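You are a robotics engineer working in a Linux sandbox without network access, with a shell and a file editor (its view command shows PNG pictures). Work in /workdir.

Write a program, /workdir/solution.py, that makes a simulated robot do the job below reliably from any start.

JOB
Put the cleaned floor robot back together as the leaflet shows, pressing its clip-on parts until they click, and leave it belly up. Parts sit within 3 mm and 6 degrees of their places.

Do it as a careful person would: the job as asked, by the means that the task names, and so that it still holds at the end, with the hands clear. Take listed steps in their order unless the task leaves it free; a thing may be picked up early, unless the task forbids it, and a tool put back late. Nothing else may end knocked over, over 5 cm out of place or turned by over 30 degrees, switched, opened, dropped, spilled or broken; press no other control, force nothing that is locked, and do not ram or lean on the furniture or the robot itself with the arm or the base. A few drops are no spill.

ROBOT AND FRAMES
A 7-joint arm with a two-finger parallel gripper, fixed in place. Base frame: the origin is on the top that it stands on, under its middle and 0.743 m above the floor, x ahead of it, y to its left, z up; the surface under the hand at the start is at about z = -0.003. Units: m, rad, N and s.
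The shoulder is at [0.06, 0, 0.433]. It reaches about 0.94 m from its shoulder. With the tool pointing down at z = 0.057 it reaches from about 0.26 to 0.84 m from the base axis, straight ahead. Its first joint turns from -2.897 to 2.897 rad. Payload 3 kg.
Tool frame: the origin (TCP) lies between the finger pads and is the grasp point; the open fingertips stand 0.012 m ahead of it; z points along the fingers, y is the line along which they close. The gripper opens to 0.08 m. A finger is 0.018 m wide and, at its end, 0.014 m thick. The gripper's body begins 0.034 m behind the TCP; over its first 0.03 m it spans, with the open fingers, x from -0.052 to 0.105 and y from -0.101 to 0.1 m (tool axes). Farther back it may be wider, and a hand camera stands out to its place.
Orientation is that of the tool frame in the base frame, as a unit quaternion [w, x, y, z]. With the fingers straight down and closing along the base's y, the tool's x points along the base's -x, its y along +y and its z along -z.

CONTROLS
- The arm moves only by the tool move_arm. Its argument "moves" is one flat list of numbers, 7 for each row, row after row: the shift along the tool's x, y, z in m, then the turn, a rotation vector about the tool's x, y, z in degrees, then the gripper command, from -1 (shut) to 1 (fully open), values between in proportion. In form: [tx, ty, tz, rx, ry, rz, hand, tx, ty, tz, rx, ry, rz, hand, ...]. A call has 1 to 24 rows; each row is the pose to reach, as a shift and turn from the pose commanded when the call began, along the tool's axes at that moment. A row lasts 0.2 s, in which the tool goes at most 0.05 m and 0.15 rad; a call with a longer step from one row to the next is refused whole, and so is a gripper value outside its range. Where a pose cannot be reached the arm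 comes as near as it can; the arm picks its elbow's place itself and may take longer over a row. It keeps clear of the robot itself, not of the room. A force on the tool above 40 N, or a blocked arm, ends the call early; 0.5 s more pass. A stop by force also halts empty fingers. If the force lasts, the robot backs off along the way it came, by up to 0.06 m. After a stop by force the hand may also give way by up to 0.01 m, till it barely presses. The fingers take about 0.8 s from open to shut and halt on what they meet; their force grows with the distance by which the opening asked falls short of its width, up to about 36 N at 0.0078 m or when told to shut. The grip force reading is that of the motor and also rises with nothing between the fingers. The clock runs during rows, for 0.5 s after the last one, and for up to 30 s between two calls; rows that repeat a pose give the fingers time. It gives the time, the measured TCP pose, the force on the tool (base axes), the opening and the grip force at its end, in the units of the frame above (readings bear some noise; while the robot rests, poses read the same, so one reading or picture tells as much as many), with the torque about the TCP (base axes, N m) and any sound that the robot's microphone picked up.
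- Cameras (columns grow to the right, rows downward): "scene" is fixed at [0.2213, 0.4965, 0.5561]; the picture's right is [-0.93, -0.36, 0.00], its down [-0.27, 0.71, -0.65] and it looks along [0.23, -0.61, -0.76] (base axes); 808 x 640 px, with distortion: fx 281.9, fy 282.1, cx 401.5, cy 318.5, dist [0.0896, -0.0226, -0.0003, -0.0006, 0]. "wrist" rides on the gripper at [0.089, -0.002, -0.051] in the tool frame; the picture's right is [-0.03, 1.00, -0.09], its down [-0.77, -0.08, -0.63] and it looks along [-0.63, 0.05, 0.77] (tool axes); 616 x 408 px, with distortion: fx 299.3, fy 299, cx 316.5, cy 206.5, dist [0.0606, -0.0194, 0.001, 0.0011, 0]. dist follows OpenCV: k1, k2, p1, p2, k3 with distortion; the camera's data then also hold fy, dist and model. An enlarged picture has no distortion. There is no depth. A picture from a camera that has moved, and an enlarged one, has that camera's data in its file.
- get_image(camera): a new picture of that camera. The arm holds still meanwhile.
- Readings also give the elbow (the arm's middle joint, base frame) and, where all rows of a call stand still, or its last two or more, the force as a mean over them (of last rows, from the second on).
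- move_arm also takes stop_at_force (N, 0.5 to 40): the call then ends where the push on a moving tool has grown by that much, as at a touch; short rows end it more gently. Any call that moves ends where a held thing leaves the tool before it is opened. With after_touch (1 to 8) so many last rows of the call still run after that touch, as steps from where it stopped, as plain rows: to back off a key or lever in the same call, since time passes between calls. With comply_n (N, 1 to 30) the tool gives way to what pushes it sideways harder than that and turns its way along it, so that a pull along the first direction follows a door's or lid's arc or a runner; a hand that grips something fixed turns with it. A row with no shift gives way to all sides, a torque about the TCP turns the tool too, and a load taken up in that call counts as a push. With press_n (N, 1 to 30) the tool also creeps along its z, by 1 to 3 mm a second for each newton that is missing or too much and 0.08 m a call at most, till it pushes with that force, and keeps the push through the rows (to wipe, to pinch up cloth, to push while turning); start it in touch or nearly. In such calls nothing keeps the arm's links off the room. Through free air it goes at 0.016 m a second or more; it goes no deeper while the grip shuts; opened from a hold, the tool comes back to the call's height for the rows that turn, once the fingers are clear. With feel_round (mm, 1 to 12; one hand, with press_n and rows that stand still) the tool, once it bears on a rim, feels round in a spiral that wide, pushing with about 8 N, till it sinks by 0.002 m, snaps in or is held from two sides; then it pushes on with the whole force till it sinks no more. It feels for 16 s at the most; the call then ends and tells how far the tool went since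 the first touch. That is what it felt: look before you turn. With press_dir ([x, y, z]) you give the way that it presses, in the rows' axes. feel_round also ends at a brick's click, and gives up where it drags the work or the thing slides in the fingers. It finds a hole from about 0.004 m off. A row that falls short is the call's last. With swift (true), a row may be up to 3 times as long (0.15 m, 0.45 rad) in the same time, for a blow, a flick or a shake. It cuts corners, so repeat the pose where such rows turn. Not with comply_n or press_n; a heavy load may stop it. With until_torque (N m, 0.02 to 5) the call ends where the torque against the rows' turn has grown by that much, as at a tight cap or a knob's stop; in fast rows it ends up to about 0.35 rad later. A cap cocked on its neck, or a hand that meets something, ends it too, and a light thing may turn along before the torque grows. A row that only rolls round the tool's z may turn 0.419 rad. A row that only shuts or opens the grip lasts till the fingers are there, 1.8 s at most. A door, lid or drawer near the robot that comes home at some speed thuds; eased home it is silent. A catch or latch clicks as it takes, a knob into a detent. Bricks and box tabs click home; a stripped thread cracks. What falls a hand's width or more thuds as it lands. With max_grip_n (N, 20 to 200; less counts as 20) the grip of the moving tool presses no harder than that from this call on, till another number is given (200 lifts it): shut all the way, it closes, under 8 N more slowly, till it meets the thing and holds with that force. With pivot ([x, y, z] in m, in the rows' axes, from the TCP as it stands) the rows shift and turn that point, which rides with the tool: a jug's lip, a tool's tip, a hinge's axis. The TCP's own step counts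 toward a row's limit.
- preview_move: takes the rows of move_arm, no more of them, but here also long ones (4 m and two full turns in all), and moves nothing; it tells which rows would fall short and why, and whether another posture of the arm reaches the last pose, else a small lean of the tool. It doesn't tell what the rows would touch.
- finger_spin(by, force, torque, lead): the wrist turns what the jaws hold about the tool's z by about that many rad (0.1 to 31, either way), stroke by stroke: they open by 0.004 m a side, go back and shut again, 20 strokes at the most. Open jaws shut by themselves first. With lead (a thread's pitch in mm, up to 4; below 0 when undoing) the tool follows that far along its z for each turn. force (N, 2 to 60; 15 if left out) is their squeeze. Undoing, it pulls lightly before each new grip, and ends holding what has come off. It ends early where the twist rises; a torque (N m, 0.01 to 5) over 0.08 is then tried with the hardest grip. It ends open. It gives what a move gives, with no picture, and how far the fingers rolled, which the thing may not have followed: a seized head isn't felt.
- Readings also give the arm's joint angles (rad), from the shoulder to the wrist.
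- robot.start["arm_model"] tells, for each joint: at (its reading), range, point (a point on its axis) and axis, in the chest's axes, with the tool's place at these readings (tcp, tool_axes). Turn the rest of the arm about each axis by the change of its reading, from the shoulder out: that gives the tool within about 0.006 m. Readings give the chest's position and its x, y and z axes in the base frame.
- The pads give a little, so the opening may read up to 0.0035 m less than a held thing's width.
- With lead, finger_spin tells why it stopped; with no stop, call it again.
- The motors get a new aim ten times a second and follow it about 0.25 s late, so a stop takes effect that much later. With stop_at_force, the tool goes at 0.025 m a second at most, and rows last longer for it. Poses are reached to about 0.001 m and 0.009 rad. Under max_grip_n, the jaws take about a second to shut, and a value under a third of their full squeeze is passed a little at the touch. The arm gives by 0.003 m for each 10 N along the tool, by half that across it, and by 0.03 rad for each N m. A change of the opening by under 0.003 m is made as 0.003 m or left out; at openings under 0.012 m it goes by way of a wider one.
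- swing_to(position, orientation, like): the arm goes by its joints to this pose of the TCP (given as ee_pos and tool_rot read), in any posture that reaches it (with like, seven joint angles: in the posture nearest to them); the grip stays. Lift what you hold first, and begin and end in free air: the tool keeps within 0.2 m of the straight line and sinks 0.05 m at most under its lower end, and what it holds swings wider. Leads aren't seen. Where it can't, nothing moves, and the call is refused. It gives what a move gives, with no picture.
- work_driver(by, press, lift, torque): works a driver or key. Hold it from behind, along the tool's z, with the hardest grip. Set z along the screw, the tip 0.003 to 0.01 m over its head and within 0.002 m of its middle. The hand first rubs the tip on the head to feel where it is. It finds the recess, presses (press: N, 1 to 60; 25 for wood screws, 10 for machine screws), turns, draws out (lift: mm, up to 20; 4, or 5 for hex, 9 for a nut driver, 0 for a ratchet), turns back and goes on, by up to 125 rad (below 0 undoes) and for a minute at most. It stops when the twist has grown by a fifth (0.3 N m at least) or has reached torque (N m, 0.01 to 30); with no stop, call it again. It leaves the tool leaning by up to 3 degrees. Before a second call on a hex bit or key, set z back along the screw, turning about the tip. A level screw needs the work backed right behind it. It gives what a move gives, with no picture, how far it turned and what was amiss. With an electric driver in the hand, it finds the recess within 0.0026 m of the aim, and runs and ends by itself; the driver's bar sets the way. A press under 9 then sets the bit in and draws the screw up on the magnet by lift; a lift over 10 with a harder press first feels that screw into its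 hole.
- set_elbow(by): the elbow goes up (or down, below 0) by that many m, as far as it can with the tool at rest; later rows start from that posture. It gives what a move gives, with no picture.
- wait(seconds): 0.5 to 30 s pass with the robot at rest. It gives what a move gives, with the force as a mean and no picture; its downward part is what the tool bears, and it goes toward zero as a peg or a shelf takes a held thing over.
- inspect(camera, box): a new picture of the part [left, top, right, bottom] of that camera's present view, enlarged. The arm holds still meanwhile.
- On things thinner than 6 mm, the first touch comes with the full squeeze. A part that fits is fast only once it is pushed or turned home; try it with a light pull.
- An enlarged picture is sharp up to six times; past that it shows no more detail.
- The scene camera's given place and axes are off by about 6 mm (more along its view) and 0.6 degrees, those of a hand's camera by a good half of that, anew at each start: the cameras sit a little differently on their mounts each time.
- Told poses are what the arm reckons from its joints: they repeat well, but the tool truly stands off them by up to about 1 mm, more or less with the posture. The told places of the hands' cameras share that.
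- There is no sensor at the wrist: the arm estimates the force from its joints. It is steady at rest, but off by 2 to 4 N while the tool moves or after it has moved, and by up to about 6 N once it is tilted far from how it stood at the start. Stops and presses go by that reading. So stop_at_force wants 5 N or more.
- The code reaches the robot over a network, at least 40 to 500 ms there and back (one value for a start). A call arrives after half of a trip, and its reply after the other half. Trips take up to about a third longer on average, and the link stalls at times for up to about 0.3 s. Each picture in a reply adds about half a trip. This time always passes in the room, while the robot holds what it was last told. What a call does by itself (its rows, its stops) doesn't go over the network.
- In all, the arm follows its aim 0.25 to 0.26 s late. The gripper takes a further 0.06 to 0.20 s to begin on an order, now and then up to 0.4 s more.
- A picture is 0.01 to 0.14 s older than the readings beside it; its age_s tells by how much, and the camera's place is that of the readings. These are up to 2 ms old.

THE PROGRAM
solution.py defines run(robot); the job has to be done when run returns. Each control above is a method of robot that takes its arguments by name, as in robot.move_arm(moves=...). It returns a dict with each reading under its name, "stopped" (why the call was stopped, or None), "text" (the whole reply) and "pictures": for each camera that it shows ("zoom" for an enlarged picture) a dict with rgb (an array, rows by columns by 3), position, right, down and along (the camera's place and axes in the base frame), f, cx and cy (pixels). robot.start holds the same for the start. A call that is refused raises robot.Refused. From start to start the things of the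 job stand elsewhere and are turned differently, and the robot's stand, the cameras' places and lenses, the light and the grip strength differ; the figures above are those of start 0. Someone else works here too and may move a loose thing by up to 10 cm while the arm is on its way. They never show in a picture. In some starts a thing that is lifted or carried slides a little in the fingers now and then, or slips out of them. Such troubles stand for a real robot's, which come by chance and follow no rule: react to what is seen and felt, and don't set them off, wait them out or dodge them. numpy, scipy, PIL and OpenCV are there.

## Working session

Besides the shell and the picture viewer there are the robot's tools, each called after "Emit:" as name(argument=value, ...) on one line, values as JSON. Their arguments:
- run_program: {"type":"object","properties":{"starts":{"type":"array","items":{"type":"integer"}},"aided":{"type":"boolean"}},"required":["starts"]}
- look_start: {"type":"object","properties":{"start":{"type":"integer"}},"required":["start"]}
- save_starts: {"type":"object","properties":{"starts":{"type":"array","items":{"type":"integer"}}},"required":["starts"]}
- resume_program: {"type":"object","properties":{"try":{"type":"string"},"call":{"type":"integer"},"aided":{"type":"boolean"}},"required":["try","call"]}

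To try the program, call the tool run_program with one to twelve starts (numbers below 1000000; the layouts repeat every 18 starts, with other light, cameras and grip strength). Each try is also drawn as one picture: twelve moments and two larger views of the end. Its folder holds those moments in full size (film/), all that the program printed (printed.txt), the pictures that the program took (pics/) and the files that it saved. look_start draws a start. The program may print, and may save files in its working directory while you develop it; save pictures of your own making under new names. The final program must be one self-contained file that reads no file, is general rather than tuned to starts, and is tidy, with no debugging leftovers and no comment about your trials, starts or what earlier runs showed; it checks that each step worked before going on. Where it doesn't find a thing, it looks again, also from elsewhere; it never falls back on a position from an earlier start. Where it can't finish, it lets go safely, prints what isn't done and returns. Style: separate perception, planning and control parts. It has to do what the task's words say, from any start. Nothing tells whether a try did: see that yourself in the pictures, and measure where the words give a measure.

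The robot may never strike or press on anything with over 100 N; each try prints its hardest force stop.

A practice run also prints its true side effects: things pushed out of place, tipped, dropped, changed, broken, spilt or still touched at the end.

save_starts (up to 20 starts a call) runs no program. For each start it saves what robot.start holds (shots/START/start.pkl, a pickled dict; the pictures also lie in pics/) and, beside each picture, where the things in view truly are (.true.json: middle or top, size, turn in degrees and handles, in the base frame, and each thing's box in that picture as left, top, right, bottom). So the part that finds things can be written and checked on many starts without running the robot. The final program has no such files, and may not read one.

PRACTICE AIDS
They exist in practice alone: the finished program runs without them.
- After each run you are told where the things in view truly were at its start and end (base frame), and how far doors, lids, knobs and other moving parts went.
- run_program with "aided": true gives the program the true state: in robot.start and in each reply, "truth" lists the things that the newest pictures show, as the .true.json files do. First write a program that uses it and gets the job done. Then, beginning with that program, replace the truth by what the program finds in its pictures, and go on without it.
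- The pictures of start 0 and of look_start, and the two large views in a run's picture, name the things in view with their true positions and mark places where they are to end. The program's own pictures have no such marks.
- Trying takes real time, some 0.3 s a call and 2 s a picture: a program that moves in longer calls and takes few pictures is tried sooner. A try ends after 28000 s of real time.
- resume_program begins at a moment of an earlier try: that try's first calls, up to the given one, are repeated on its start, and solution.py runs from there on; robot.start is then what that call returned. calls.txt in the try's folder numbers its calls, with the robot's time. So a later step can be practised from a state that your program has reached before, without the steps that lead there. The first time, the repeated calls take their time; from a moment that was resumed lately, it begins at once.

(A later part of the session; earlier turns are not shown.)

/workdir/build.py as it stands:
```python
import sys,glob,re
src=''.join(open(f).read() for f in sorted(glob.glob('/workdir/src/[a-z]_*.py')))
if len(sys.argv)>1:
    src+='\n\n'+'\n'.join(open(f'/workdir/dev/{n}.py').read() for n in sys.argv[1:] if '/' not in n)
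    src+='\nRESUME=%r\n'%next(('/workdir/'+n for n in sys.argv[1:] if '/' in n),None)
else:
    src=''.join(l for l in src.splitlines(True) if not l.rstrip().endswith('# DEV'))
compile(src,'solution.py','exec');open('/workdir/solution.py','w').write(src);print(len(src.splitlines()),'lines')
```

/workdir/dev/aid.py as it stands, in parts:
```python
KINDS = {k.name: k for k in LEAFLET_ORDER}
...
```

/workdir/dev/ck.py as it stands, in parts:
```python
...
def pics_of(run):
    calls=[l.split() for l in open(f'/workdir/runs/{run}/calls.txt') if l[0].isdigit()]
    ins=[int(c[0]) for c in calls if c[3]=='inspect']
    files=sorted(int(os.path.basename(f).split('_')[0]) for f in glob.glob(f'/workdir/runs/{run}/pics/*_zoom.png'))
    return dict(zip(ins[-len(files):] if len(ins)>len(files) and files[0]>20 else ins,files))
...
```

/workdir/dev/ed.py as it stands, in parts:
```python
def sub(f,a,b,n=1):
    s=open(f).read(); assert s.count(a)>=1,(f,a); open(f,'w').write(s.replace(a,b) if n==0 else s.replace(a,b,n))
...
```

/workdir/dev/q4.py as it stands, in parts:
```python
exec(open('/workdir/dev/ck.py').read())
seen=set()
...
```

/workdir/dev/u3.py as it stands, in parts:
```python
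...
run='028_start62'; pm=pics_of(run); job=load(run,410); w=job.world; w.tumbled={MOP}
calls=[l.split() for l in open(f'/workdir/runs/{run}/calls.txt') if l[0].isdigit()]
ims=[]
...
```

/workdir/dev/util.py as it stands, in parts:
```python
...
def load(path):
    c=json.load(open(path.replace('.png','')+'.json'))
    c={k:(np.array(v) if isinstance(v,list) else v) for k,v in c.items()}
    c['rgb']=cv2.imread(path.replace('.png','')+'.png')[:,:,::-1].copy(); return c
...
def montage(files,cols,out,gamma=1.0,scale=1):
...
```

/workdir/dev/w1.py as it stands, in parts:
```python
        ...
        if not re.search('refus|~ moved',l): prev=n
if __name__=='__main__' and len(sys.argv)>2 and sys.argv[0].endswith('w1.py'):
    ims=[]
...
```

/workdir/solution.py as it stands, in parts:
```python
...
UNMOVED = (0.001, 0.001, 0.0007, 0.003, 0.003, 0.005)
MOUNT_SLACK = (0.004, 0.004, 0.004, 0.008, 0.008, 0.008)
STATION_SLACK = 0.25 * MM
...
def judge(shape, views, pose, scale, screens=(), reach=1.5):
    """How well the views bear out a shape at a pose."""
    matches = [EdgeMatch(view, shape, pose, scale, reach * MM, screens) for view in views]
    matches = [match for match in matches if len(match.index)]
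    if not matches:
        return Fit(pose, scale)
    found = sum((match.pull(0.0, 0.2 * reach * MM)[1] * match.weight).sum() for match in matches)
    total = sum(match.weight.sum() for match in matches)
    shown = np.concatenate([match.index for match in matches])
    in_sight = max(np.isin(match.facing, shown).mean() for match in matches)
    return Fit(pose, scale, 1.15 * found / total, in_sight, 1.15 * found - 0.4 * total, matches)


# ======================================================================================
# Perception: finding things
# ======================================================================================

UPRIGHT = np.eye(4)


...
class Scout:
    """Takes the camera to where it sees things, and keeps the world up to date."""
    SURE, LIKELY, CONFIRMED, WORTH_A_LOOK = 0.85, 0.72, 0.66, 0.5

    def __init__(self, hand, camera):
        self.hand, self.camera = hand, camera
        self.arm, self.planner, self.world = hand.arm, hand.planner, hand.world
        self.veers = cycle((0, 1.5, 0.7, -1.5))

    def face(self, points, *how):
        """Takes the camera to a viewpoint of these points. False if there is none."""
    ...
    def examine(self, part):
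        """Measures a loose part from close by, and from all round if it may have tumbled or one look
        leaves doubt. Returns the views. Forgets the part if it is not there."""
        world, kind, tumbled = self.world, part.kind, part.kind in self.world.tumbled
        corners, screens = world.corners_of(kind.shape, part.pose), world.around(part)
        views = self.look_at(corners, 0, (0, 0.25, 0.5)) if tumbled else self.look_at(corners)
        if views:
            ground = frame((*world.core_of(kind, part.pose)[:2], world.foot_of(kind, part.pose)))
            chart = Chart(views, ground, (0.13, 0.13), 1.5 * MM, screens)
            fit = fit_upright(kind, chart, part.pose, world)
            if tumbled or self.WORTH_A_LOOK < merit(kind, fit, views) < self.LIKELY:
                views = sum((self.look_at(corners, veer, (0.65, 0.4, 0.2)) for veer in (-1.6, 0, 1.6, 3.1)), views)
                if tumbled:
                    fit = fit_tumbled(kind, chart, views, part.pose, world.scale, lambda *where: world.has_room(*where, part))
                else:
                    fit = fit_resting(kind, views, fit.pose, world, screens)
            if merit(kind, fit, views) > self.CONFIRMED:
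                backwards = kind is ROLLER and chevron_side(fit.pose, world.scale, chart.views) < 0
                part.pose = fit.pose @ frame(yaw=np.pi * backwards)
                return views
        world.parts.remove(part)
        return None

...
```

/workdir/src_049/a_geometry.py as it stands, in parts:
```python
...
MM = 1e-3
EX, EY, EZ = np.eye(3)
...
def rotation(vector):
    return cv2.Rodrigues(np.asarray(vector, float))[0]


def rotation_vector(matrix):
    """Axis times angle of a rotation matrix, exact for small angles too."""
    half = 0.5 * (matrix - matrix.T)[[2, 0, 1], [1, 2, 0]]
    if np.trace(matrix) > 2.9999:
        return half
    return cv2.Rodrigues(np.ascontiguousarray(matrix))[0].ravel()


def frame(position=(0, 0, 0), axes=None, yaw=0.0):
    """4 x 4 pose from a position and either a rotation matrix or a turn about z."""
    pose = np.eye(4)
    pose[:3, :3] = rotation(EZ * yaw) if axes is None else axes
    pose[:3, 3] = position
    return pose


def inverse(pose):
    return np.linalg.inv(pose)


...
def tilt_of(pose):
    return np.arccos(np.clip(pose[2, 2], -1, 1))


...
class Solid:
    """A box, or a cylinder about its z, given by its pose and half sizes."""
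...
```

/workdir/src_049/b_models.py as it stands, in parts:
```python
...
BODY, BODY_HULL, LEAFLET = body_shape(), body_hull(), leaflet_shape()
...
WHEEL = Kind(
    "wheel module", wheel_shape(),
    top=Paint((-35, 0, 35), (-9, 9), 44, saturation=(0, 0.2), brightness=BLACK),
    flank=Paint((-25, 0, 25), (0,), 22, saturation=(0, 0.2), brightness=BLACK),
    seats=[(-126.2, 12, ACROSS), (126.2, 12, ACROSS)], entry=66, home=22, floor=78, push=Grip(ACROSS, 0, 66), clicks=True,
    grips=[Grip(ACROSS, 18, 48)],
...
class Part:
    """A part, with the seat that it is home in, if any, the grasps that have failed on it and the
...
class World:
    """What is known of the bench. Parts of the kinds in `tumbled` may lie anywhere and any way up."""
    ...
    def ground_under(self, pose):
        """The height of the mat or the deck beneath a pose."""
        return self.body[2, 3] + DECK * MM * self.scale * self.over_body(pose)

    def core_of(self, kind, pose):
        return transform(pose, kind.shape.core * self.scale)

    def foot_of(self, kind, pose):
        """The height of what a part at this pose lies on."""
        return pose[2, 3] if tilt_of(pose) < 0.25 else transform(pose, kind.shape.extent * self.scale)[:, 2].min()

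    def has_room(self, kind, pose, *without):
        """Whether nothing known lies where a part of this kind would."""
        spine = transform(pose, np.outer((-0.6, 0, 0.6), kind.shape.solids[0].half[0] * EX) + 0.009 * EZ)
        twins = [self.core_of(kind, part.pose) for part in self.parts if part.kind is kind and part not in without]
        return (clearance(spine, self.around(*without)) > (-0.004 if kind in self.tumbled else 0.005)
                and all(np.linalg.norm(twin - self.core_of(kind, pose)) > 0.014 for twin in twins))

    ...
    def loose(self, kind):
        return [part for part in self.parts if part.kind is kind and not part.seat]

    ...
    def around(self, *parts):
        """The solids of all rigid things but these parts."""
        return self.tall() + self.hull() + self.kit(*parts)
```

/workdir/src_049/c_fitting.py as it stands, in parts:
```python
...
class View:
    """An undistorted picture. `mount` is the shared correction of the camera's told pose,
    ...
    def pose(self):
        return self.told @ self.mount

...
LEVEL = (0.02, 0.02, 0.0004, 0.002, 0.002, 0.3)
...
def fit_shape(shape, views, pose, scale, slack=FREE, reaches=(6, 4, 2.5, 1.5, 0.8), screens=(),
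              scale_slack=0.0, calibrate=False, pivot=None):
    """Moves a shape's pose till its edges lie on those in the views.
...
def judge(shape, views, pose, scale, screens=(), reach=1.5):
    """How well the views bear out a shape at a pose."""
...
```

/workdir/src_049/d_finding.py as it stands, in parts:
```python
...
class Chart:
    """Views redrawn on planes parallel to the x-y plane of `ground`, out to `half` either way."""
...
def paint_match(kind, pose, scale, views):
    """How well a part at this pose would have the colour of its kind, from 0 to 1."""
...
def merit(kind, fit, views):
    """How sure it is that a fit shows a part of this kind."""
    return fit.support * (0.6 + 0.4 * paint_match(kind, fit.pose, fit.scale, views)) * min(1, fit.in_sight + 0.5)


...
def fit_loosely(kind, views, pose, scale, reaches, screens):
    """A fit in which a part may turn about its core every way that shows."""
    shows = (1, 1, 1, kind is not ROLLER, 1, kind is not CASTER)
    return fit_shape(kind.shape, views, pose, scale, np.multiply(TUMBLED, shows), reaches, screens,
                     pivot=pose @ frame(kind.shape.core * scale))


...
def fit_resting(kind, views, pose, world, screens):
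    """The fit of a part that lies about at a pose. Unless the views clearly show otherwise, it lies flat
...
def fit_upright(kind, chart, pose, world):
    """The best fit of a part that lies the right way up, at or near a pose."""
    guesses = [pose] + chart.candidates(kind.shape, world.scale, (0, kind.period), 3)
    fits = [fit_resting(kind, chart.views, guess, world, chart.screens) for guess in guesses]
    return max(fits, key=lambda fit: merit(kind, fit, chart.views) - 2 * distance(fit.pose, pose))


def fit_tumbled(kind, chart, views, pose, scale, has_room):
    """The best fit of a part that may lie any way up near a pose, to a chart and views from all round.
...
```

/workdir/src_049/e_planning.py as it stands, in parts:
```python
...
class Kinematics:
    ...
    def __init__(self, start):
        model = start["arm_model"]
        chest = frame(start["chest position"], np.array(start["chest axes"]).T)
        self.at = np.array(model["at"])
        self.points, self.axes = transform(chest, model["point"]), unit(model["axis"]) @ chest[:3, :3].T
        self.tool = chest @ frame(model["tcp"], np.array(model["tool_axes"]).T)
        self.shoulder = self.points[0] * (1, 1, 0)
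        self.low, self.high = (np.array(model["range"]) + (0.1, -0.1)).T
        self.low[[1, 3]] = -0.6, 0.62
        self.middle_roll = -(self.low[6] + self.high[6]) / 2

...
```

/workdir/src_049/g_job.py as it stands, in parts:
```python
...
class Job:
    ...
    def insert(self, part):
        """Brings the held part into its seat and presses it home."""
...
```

View /workdir/v.png

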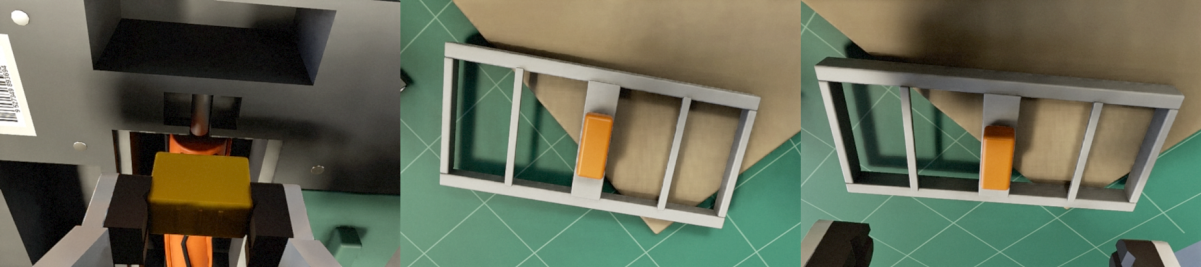

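```bash
cd /workdir && cat > dev/callpics.py <<'E'
import sys; sys.path.insert(0,'/workdir/dev')
from util import *
import glob,os
def callpics(run):
    calls=[int(l.split()[0]) for l in open(f'/workdir/runs/{run}/calls.txt') if 'inspect' in l]
    fs=sorted(glob.glob(f'/workdir/runs/{run}/pics/*_zoom.png'),key=lambda f:int(os.path.basename(f).split('_')[0]))
    return dict(zip(calls,fs))
if __name__=='__main__':
    P=callpics(sys.argv[1]); ims=[]
    for n in map(int,sys.argv[2:]):
        if n in P:
            c=load(P[n]); print(n,c['position'],c['along'],c['f']); im=cv2.imread(P[n]); cv2.putText(im,str(n),(5,30),0,1,(0,255,255),2); ims.append(im)
    montage(ims,4,'/workdir/v.png',.7,.55)
E
python3 dev/callpics.py 051_start223 281 283 293 295 296 319 321 323 325 327 329 331;  grep -n "^class \|^def " src/e_planning.py src/b_models.py | cut -c1-80 | tail -22
```

```text
281 [0.3961 0.264  0.2378] [ 0.2864  0.2211 -0.9322] 789.5
283 [0.3548 0.327  0.1534] [ 0.5006 -0.1705 -0.8487] 558.6
293 [0.4111 0.1665 0.4229] [ 0.1093  0.0515 -0.9927] 463.8
295 [0.3959 0.035  0.4227] [ 0.1196  0.009  -0.9928] 594.2
296 [0.3959 0.0349 0.4226] [ 0.1196  0.0091 -0.9928] 594.2
319 [0.4398 0.2983 0.2454] [ 0.0943  0.0746 -0.9928] 799.0
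321 [0.3081 0.3163 0.2004] [ 0.6896 -0.0971 -0.7176] 630.9
323 [0.3358 0.216  0.2018] [ 0.5467  0.4269 -0.7203] 720.6
325 [0.5252 0.196  0.2011] [-0.4452  0.5367 -0.7168] 637.1
327 [0.548  0.3757 0.2012] [-0.5654 -0.404  -0.7191] 697.7
329 [0.48   0.1192 0.3359] [ 0.1142  0.0371 -0.9928] 712.7
331 [0.3648 0.1867 0.2908] [ 0.604  -0.3475 -0.7174] 662.8
src/b_models.py:5:class Shape:
src/b_models.py:128:def body_shape():
src/b_models.py:150:def body_hull():
src/b_models.py:164:def leaflet_shape():
src/b_models.py:174:def battery_shape():
src/b_models.py:178:def cover_shape():
src/b_models.py:182:def roller_shape():
src/b_models.py:189:def clip_shape():
src/b_models.py:196:def guard_shape():
src/b_models.py:205:def wheel_shape():
src/b_models.py:210:def dust_box_shape():
src/b_models.py:218:def mesh_shape():
src/b_models.py:223:def filter_shape():
src/b_models.py:228:def mop_shape():
src/b_models.py:232:def side_brush_shape():
src/b_models.py:243:def caster_shape():
src/b_models.py:249:class Paint:
src/b_models.py:262:class Grip:
src/b_models.py:274:class Handle:
src/b_models.py:285:class Kind:
src/b_models.py:397:class Part:
src/b_models.py:407:class World:
```

View /workdir/v.png

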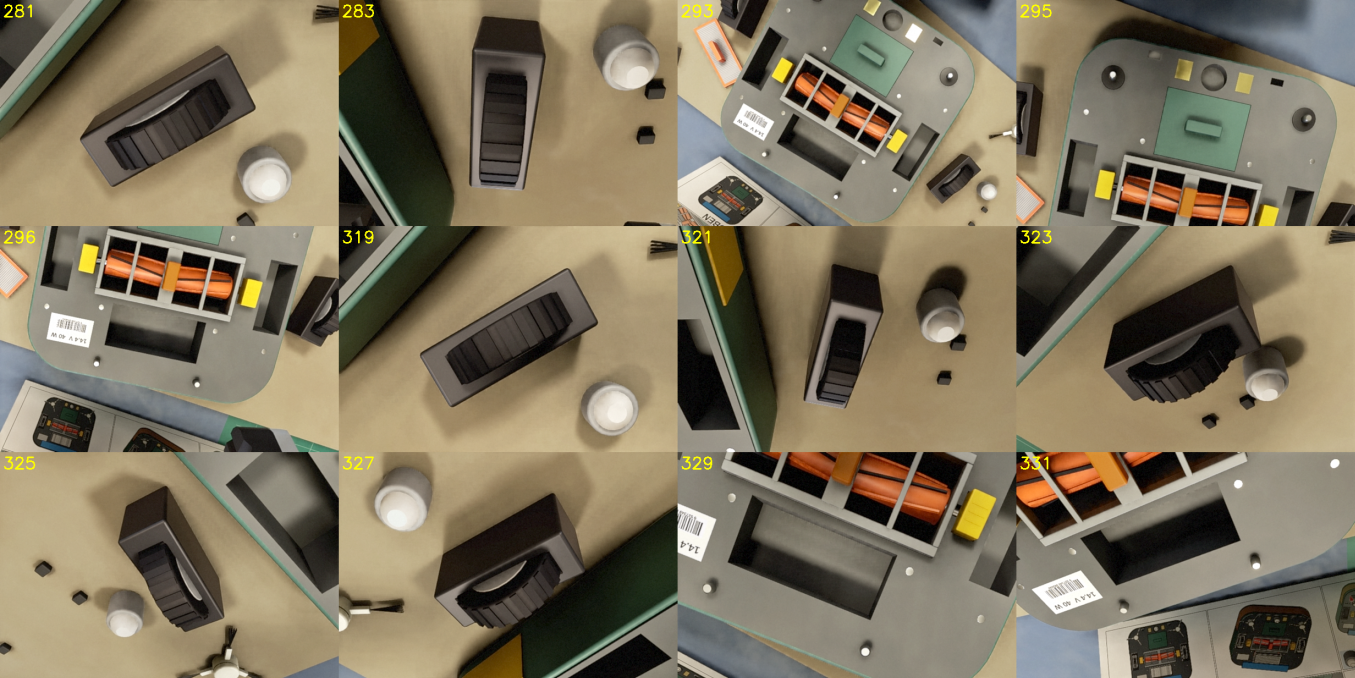

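```bash
cd /workdir && sed -n '/^class World/,/^class [A-VX-Z]/p' solution.py | head -150
```

```text
class World:
    """What is known of the bench. Parts of the kinds in `tumbled` may lie anywhere and any way up."""
    STAND = [block((-210, 152), (-128, 218), (82, 102)),
             Solid(frame((0, 0, 0.04)), np.array([0.122, 0.122, 0.05]), True),
             Solid(frame((0.06, 0, 0.32)), np.array([0.085, 0.085, 0.22]), True),
             Solid(frame((-0.155, 0.175, 0.6)), np.array([0.04, 0.04, 0.5]), True)]

    def __init__(self):
        self.body, self.scale = np.eye(4), 1.0
        self.parts, self.leaflet, self.heaps = [], [], []
        self.bench, self.tumbled = None, set()

    def in_body(self, x, y, z, yaw=0.0):
        return self.body @ frame(np.array([x, y, z]) * MM * self.scale, yaw=yaw)

    def in_seat(self, seat, height):
        return self.in_body(*seat[:2], height, seat[2])

    def height_of(self, pose):
        """How high a pose is in the body, in the models' mm."""
        return (inverse(self.body) @ pose)[2, 3] / self.scale / MM

    def over_body(self, pose):
        return self.hull()[0].distance_from(np.r_[pose[:2, 3], self.body[2, 3] + 0.01]) < 0

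    def ground_under(self, pose):
        """The height of the mat or the deck beneath a pose."""
        return self.body[2, 3] + DECK * MM * self.scale * self.over_body(pose)

    def core_of(self, kind, pose):
        return transform(pose, kind.shape.core * self.scale)

    def foot_of(self, kind, pose):
        """The height of what a part at this pose lies on."""
        return pose[2, 3] if tilt_of(pose) < 0.25 else transform(pose, kind.shape.extent * self.scale)[:, 2].min()

    def has_room(self, kind, pose, *without):
        """Whether nothing known lies where a part of this kind would."""
        spine = transform(pose, np.outer((-0.6, 0, 0.6), kind.shape.solids[0].half[0] * EX) + 0.009 * EZ)
        twins = [self.core_of(kind, part.pose) for part in self.parts if part.kind is kind and part not in without]
        return (clearance(spine, self.around(*without)) > (-0.004 if kind in self.tumbled else 0.005)
                and all(np.linalg.norm(twin - self.core_of(kind, pose)) > 0.014 for twin in twins))

    def move_body(self, pose):
        for part in self.parts:
            if part.seat:
                part.pose = pose @ inverse(self.body) @ part.pose
        self.body = pose

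    def loose(self, kind):
        return [part for part in self.parts if part.kind is kind and not part.seat]

    def free_seats(self, kind):
        taken = [part.seat[:2] for part in self.parts if part.kind is kind and part.seat]
        return [seat for seat in kind.seats if seat[:2] not in taken]

    def seat_under(self, kind, pose):
        """The free seat, if any, that a part at this pose has entered."""
        for x, y, yaw in self.free_seats(kind):
            offset = inverse(self.in_body(x, y, kind.entry, yaw)) @ pose
            askew = wrap(yaw_of(offset), 2 * np.pi if kind is ROLLER else kind.period)
            if np.hypot(*offset[:2, 3]) < 0.004 and offset[2, 3] < 0 and tilt_of(offset) < 0.12:
                if abs(askew) < 0.07 or kind is CASTER:
                    return x, y, yaw + yaw_of(offset) - askew
        return None

    def lacks(self, kind):
        return len(self.loose(kind)) < len(self.free_seats(kind))

    def solids_of(self, shape, pose):
        return [solid.placed(pose, self.scale) for solid in shape.solids]

    def corners_of(self, shape, pose):
        return np.vstack([solid.corners() for solid in self.solids_of(shape, pose)])

    def footprint(self, shape, pose):
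        return cv2.convexHull(self.corners_of(shape, pose)[:, :2].astype(np.float32))

    def tall(self):
        return self.STAND + self.leaflet

    def kit(self, *without):
        """The solids of the parts."""
        return [solid for part in self.parts if part not in without
                for solid in self.solids_of(part.kind.shape, part.pose)]

    def hull(self):
        return self.solids_of(BODY_HULL, self.body)

    def around(self, *parts):
        """The solids of all rigid things but these parts."""
        return self.tall() + self.hull() + self.kit(*parts)


# ======================================================================================
# Perception: pictures and model fitting
# ======================================================================================

def told_pose(picture):
    """The camera's pose as the robot reports it."""
    u, _, vt = np.linalg.svd(np.c_[picture["right"], picture["down"], picture["along"]])
    return frame(picture["position"], u @ vt)


class View:
```

```bash
cd /workdir && sed -n 205,209p src/b_models.py; grep -n "^BLACK\|BLACK," src/b_models.py | head -3; cat > dev/y1.py <<'E'
import sys,glob,pickle,time
sys.path.insert(0,'/workdir/dev')
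from callpics import *
src=''.join(open(f).read() for f in sorted(glob.glob('/workdir/src/[a-z]_*.py')))
exec(''.join(l for l in src.splitlines(True) if not l.rstrip().endswith('# DEV')))
exec(open('/workdir/dev/aid.py').read())
def fmt(v): return '<%.1f %.1f %.1f|%.0f %.0f %.0f t%.0f>' % (*v[:3, 3] * 1e3, *np.degrees(rotation_vector(v[:3, :3])),np.degrees(tilt_of(v)))
cks=sorted(glob.glob('/workdir/runs/052_start223/ck*.pkl'),key=lambda f:abs(int(f.split('ck')[-1][:-4])-271))
st=pickle.load(open(cks[0],'rb')); w=World(); w.body,w.scale,w.bench=st['body'],st['scale'],st['bench']
w.parts=[Part(KINDS[n],p,s) for n,p,s in st['parts']]; w.leaflet,w.heaps=([Solid(*c) for c in st[k]] for k in('leaflet','heaps')); w.tumbled={WHEEL}
P=callpics('051_start223')
def V(*ns): return [View(load(P[n]),st['mount']) for n in ns]
E
cat > dev/y2.py <<'E'
exec(open('/workdir/dev/y1.py').read())
part=min(w.loose(WHEEL),key=lambda p:-p.pose[1,3]); kind=WHEEL; views=V(319,321,323,325,327); screens=w.around(part)
ground=frame((*w.core_of(kind,part.pose)[:2],w.foot_of(kind,part.pose))); chart=Chart(views[:1],ground,(.13,.13),1.5*MM,screens)
def say(t,f): print(t,fmt(f.pose),'sup %.2f ev %.0f merit %.2f'%(f.support,f.evidence,merit(kind,f,views)),[round(paint_match(kind,f.pose,w.scale,[v]),2) for v in views],w.has_room(kind,f.pose,part))
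f=fit_upright(kind,chart,part.pose,w); say('upright',f)
f=fit_resting(kind,views,f.pose,w,screens); say('resting',f)
core=frame(kind.shape.core*w.scale)
for turn in (0*EX,EX,2*EX,-EX,2*EY): say(turn,fit_loosely(kind,views,f.pose@core@frame(axes=rotation(turn*np.pi/2))@inverse(core),w.scale,(5,3,1.5,.8),screens))
t=time.time(); say('tumbled',fit_tumbled(kind,chart,views,part.pose,w.scale,lambda *a:w.has_room(*a,part))); print(time.time()-t)
E
python3 dev/y2.py; python3 dev/callpics.py 051_start223 329 373 383 393 403 541 552 562 572 574 582 588 >/dev/null
```

```text
def wheel_shape():
    shape = Shape().box((0, 0, 22), (82.9, 30.9, 44), 1.7)
    return shape.cylinder((0, 0, 34), EY, 63, 18, 1, weight=0.3, flank=0)


309:BLACK, GREY, WHITE, PLAIN = (0, 0.75), (0.8, 1.15), (1.1, 3), (0, 0.03)
upright <439.8 297.6 -1.1|0 0 158 t0> sup 0.99 ev 142 merit 0.99 [np.float64(0.69), np.float64(0.5), np.float64(0.99), np.float64(1.0), np.float64(0.37)] True
resting <441.0 297.5 -0.3|-0 -0 157 t0> sup 0.67 ev 305 merit 0.65 [np.float64(0.68), np.float64(0.5), np.float64(0.98), np.float64(0.96), np.float64(0.38)] True
[0. 0. 0.] <441.1 297.5 -0.1|-0 -0 157 t0> sup 0.66 ev 304 merit 0.65 [np.float64(0.68), np.float64(0.49), np.float64(0.99), np.float64(0.95), np.float64(0.38)] True
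[1. 0. 0.] <428.8 271.4 27.7|21 115 112 t91> sup 0.45 ev 63 merit 0.45 [np.float64(1.0), np.float64(0.65), np.float64(1.0), np.float64(1.0), np.float64(0.87)] True
[2. 0. 0.] <443.1 297.8 54.7|-33 -172 7 t173> sup 0.44 ev 53 merit 0.44 [np.float64(1.0), np.float64(1.0), np.float64(1.0), np.float64(1.0), np.float64(0.68)] True
[-1. -0. -0.] <451.4 324.5 31.5|-27 -124 107 t99> sup 0.43 ev 32 merit 0.43 [np.float64(1.0), np.float64(0.67), np.float64(1.0), np.float64(1.0), np.float64(1.0)] True
[0. 2. 0.] <443.1 297.8 54.7|172 -33 -7 t173> sup 0.44 ev 52 merit 0.44 [np.float64(1.0), np.float64(1.0), np.float64(1.0), np.float64(1.0), np.float64(0.68)] True
tumbled <441.1 297.5 -0.1|-0 -0 157 t0> sup 0.66 ev 304 merit 0.65 [np.float64(0.68), np.float64(0.49), np.float64(0.99), np.float64(0.95), np.float64(0.38)] True
15.048964023590088
```

View /workdir/v.png

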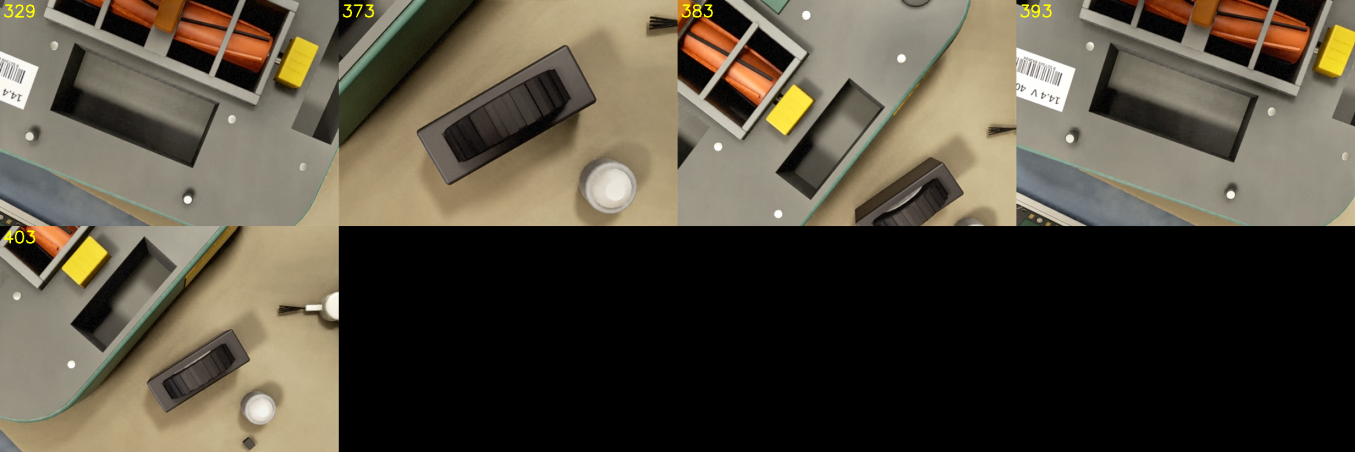

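```bash
cd /workdir && cat > dev/y3.py <<'E'
exec(open('/workdir/dev/y1.py').read())
def fm(v): return '<%.1f %.1f %.1f|%.2f %.2f %.2f>' % (*v[:3, 3] * 1e3, *np.degrees(rotation_vector(v[:3, :3])))
part=min(w.loose(WHEEL),key=lambda p:-p.pose[1,3]); kind=WHEEL; views=V(319,321,323,325,327); screens=w.around(part); m0=st['mount'].copy()
f=fit_resting(kind,views,part.pose,w,screens); print(f.support,fm(m0),[round(judge(kind.shape,[v],f.pose,w.scale,screens).support,2) for v in views])
for v in views: g=fit_shape(kind.shape,[v],f.pose,w.scale,LEVEL,(6,3,1.5,.8),screens); print('  single',round(g.support,2),fm(g.pose))
g=fit_shape(kind.shape,views,f.pose,w.scale,LEVEL,(6,4,3,2,1.2,.8),screens,calibrate=True); print('wheel cal',g.support,fm(st['mount']),fm(g.pose))
st['mount'][:]=np.eye(4); cal=V(*[n for n in range(12,39) if n in P]); pose,s=w.body,w.scale
for reaches in ((12,8,5,3,2,1.2,.8),(5,3,2,1.2,.8),(5,3,2,1.2,.8),(3,2,1.2,.8)):
    t=time.time(); b=fit_shape(BODY,cal,pose,s,(0.02,0.02,0.01,0.003,0.003,0.1),reaches,scale_slack=.03,calibrate=True); pose,s=b.pose,b.scale
    print('body cal %.3f %.4f'%(b.support,s),fm(st['mount']),fm(pose),round(time.time()-t,1),'wheel',round(fit_resting(kind,views,part.pose,w,screens).support,2))
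print([round(judge(BODY,[v],pose,s).support,2) for v in cal]); print(st['known'][0]['size'][0]/.301, st['known'][0])
E
python3 dev/y3.py 2>&1 | sed 's/np.float64//g'; grep -h calibrated runs/0[34]*/log.txt | awk '{print $4}' | sort -n | uniq | tr '\n' ' '
```

```text
0.6656618853043039 <1.0 1.8 2.1|0.20 0.25 0.09> [(0.82), (0.37), (0.48), (0.96), (0.72)]
  single 0.99 <439.9 297.6 -0.7|-0.02 -0.07 157.62>
  single 0.95 <440.6 295.8 -0.2|-0.03 -0.12 157.69>
  single 0.95 <441.0 296.5 -0.4|-0.01 -0.07 157.47>
  single 0.98 <440.7 298.0 -0.7|-0.05 -0.15 157.33>
  single 0.94 <439.5 297.8 -0.8|-0.01 -0.07 157.80>
wheel cal 0.9083390861639512 <1.2 -0.0 1.9|-0.08 0.45 0.11> <440.3 297.1 -1.4|0.07 -0.16 157.65>
body cal 0.822 0.9555 <1.0 1.3 2.8|0.20 0.26 0.06> <403.2 101.8 -1.2|0.14 0.09 -96.28> 2.0 wheel 0.66
body cal 0.821 0.9555 <1.0 1.3 2.8|0.20 0.26 0.06> <403.2 101.8 -1.2|0.14 0.09 -96.28> 1.3 wheel 0.66
body cal 0.821 0.9555 <1.0 1.3 2.8|0.20 0.26 0.06> <403.2 101.8 -1.2|0.14 0.09 -96.28> 1.4 wheel 0.66
body cal 0.819 0.9554 <0.9 1.3 2.8|0.20 0.26 0.06> <403.2 101.8 -1.2|0.14 0.09 -96.28> 0.9 wheel 0.66
[(0.77), (0.85), (0.86), (0.66), (0.83), (0.77), (0.86), (0.92), (0.94), (0.97), (0.97), (0.95), (0.43), (0.81), (0.73), (0.78), (0.87), (0.9), (0.93), (0.92)]
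0.9568106312292358 {'name': 'floor robot body', 'centre': [0.403, 0.101, 0.037], 'size': [0.288, 0.288, 0.074], 'yaw': -96.0, 'tilt': 0, 'foot_top_z': [0.0, 0.074]}
0.83 0.844 0.847 0.88 0.881 0.891 0.895 0.897 0.9 0.901 0.902 0.903 0.904 0.907 0.908 0.91 0.915 0.917 0.919 0.922 0.925 0.927 0.929 0.931 0.932 0.933 0.935 0.936 0.937 0.94 0.941 0.943 0.944 0.946 0.947 0.948 0.949 0.95 0.951 0.959 0.961 
```

```bash
cd /workdir && nproc; cat > dev/y4.py <<'E'
import os; os.environ['OMP_NUM_THREADS']=os.environ['OPENBLAS_NUM_THREADS']='1'
exec(open('/workdir/dev/y1.py').read())
cv2.setNumThreads(1)
from multiprocessing import Pool
w.parts=[p for p in w.parts if p.kind is not WHEEL]; kind=WHEEL
J={n:json.load(open(f.replace('.png','.json'))) for n,f in P.items() if n>300}; ns=sorted(J)
single=[n for n in ns if n-1 not in J and n+1 not in J]; seqs=[]; k=0
while k<len(single)-4:
    s=single[k:k+5]
    if s[-1]-s[0]<13 and J[s[0]]['along'][2]<-.9 and sum(J[n]['along'][2]>-.9 for n in s[1:])>=3: seqs.append(s); k+=5
    else: k+=1
def nud(views,f,screens,sl):
    fs=[fit_shape(kind.shape,[v],f.pose,w.scale,(sl,sl,sl,0,0,0),(3,1.5,.8),screens) for v in views]
    return np.mean([g.support for g in fs if g.matches])
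def one(s):
    views=V(*s); cs=[load(P[n]) for n in s]; X=tri([(c,(308,205)) for c in cs]); pose=frame((*X[:2],0)); pose[2,3]=w.ground_under(pose); screens=w.around()
    chart=Chart(views[:1],pose,(.13,.13),1.5*MM,screens)
    f=fit_tumbled(kind,chart,views,pose,w.scale,w.has_room); m=merit(kind,f,views)
    print(s[0],fmt(f.pose),'old %.2f'%m,'nudged',*['%.2f'%(m/max(f.support,1e-6)*nud(views,f,screens,sl)) for sl in (.0003,.0007)],flush=True)
print(len(seqs))
with Pool(2) as p: p.map(one,seqs[:26],1)
E
timeout 420 python3 dev/y4.py
```

```text
2
40
319 <441.1 297.5 -0.1|-0 -0 157 t0> old 0.65 nudged 0.93 0.94
329 <459.5 108.0 58.9|47 42 76 t58> old 0.57 nudged 0.59 0.62
373 <440.7 297.7 -0.4|-0 0 157 t0> old 0.66 nudged 0.92 0.93
383 <430.6 225.2 100.0|-10 -176 11 t172> old 0.53 nudged 0.52 0.51
393 <455.1 101.4 64.1|49 45 73 t61> old 0.50 nudged 0.51 0.57
403 <441.2 296.3 -0.8|-4 1 157 t3> old 0.66 nudged 0.86 0.89
540 <424.2 44.6 66.7|-67 -74 -84 t88> old 0.44 nudged 0.45 0.45
551 <440.8 296.9 -0.3|-0 0 158 t0> old 0.61 nudged 0.95 0.96
561 <397.1 -20.5 111.6|-9 -179 10 t173> old 0.48 nudged 0.48 0.49
571 <341.2 -96.5 -0.8|0 0 -3 t0> old 0.72 nudged 0.82 0.88
606 <486.0 83.8 142.3|-116 -115 32 t154> old 0.50 nudged 0.53 0.54
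616 <440.6 104.4 95.8|60 -74 70 t88> old 0.47 nudged 0.48 0.50
627 <429.8 59.6 77.7|49 -38 -92 t55> old 0.51 nudged 0.48 0.48
638 <395.1 -23.4 103.0|-9 -178 -11 t173> old 0.54 nudged 0.58 0.59
693 <441.1 297.4 -0.2|-0 -0 157 t0> old 0.65 nudged 0.95 0.95
703 <460.3 122.6 58.9|-2 -87 -16 t86> old 0.46 nudged 0.46 0.47
714 <397.3 -20.5 111.4|-9 -179 10 t173> old 0.50 nudged 0.51 0.51
848 <441.1 297.3 -0.2|-0 -0 157 t0> old 0.66 nudged 0.94 0.94
858 <464.1 96.8 82.4|15 14 83 t18> old 0.33 nudged 0.36 0.38
869 <441.6 296.1 -0.7|-2 1 157 t1> old 0.69 nudged 0.89 0.94
880 <277.3 -212.1 38.8|66 -71 66 t90> old 0.73 nudged 0.94 0.95
911 <202.9 -275.4 -1.4|0 -0 163 t0> old 0.68 nudged 0.87 0.96
927 <202.9 -275.7 40.8|-177 27 1 t179> old 0.60 nudged 0.78 0.84
938 <200.2 -274.4 -0.6|0 -0 163 t0> old 0.71 nudged 0.87 0.96
949 <441.2 297.4 -0.1|-0 -0 157 t0> old 0.64 nudged 0.93 0.93
979 <441.0 297.3 -0.3|-0 -0 157 t0> old 0.67 nudged 0.94 0.94
```

```bash
cd /workdir && cmp solution.py final_049.py && echo "solution = tested final"; diff -rq src src_049; cat dev/ed.py; cat dev/dropper.py; head -30 src/a_geometry.py
```

```text
solution = tested final
def sub(f,a,b,n=1):
    s=open(f).read(); assert s.count(a)>=1,(f,a); open(f,'w').write(s.replace(a,b) if n==0 else s.replace(a,b,n))
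def span(f,a,b,new):
    s=open(f).read(); i=s.index(a); j=s.index(b,i+1) if b else len(s); open(f,'w').write(s[:i]+new+s[j:])
A,B,C,D,E_,F,G=('/workdir/src/'+n+'.py' for n in ('a_geometry','b_models','c_fitting','d_finding','e_planning','f_control','g_job'))
_travel = Hand.travel; _RNG = []
def _dropping(hand, stance):
    if not _RNG and hand.load: _RNG.append(np.random.default_rng(int(abs(hand.world.body[0, 3]) * 1e7)))
    if hand.load and stance is not None and _RNG[0].random() < (0.03 if hand.load.kind in hand.world.tumbled else 0.35):
        load = skin(hand.world.solids_of(hand.load.kind.shape, hand.held), 0.012)
        route = hand.planner.route(hand.arm.joints, stance, hand.arm.width, load, hand.load)
        if route:
            path = list(steps_between([hand.arm.joints] + [r.joints for r in route], np.array([.05, .05, .05, .05, .2, .1, .4])))
            if len(path) > 3:
                k = _RNG[0].integers(len(path) // 5, len(path)); _travel(hand, hand.planner.stance_at(path[k]))
                log('DROPPING', hand.load.kind.name, k / len(path), inverse(hand.world.body) @ hand.arm.pose @ hand.held)
                hand.arm.set_jaws(min(hand.arm.width + .02, .08)); raise Dropped('let go on purpose')
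    _travel(hand, stance)
Hand.travel = _dropping
_run2 = run
def run(robot):
    _run2(robot); log('memory', __import__('resource').getrusage(0).ru_maxrss / 1e3)
"""Reassembles the floor robot in the order of its leaflet.

Perception fits edge models of the body and its parts to pictures of the hand camera, which
it calibrates on the body. Planning picks reachable, collision-free views, grasps and paths.
Control moves the arm. The job part strings these together and checks every step.
"""
from contextlib import suppress
from dataclasses import dataclass, field, replace
from functools import cached_property, lru_cache
from itertools import cycle, islice, product

import cv2
import numpy as np
from scipy import fft, ndimage
from scipy.spatial.distance import cdist
from scipy.spatial.transform import Rotation

# ======================================================================================
# Geometry
# ======================================================================================

MM = 1e-3
EX, EY, EZ = np.eye(3)


def unit(v):
    v = np.asarray(v, float)
    return v / np.maximum(np.linalg.norm(v, axis=-1, keepdims=True), 1e-12)
```

```bash
cd /workdir && diff -rq src src_049; python3 - <<'E'
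exec(open('dev/ed.py').read())
if 'judge_singly' not in open(C).read():
    sub(C,"MOUNT_SLACK = (","NUDGED = (0.0003, 0.0003, 0.0003, 0.0, 0.0, 0.0)\nMOUNT_SLACK = (")
    sub(C,"1.15 * found - 0.4 * total, matches)\n",'''1.15 * found - 0.4 * total, matches)


def judge_singly(shape, fit, screens):
    """A fit with its support taken view by view, so that small errors in the views' places do not count against it."""
    supports = [fit_shape(shape, [match.view], fit.pose, fit.scale, NUDGED, (3, 1.5, 0.8), screens).support
                for match in fit.matches]
    return replace(fit, support=np.mean(supports or [0.0]))
''')
    sub(G,"    SURE, LIKELY, CONFIRMED, WORTH_A_LOOK = 0.85, 0.72, 0.66, 0.5","    SURE, CONFIRMED_SINGLY, LIKELY, CONFIRMED, WORTH_A_LOOK = 0.85, 0.8, 0.72, 0.66, 0.5")
    sub(G,"            if merit(kind, fit, views) > self.CONFIRMED:","""            if (merit(kind, fit, views) > self.CONFIRMED
                    or merit(kind, judge_singly(kind.shape, fit, screens), views) > self.CONFIRMED_SINGLY):""")
E
cat > dev/y5.py <<'E'
exec(open('/workdir/dev/y1.py').read())
from types import SimpleNamespace as NS
far=min(w.loose(WHEEL),key=lambda p:-p.pose[1,3]).pose; w.parts=[p for p in w.parts if p.kind is not WHEEL]
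for first,pose in ((319,far),(551,far),(329,frame((.46,.108,.074)))):
    ns=iter([n for n in sorted(P) if n>=first][:5]); s=Scout(NS(arm=0,planner=0,world=w),0); s.look_at=lambda *a:V(next(ns))
    part=Part(WHEEL,pose); w.parts.append(part); ok=bool(s.examine(part)); print(first,'accepted' if ok else 'rejected',fmt(part.pose))
    if ok: w.parts.remove(part)
E
python3 dev/y5.py; python3 build.py && python3 dev/lint.py; diff final_049.py solution.py
```

```text
319 accepted <441.1 297.5 -0.1|-0 -0 157 t0>
551 accepted <440.8 296.9 -0.3|-0 0 158 t0>
329 rejected <460.0 108.0 74.0|0 0 0 t0>
2368 lines
unused ['_', '__init__']
undefined []
longest [128, 129, 129, 129, 130, 130, 130, 130]
816a817
> NUDGED = (0.0003, 0.0003, 0.0003, 0.0, 0.0, 0.0)
887a889,895
> def judge_singly(shape, fit, screens):
>     """A fit with its support taken view by view, so that small errors in the views' places do not count against it."""
>     supports = [fit_shape(shape, [match.view], fit.pose, fit.scale, NUDGED, (3, 1.5, 0.8), screens).support
>                 for match in fit.matches]
>     return replace(fit, support=np.mean(supports or [0.0]))
> 
> 
1957c1965
<     SURE, LIKELY, CONFIRMED, WORTH_A_LOOK = 0.85, 0.72, 0.66, 0.5
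---
>     SURE, CONFIRMED_SINGLY, LIKELY, CONFIRMED, WORTH_A_LOOK = 0.85, 0.8, 0.72, 0.66, 0.5
2105c2113,2114
<             if merit(kind, fit, views) > self.CONFIRMED:
---
>             if (merit(kind, fit, views) > self.CONFIRMED
>                     or merit(kind, judge_singly(kind.shape, fit, screens), views) > self.CONFIRMED_SINGLY):
```

```bash
cd /workdir && python3 build.py && grep -c "judge_singly" solution.py; grep -n "DEV\|truth\|log(\|open(\|pickle" solution.py; cp solution.py final_053.py; cp -r src src_053
```

```text
2368 lines
2
```

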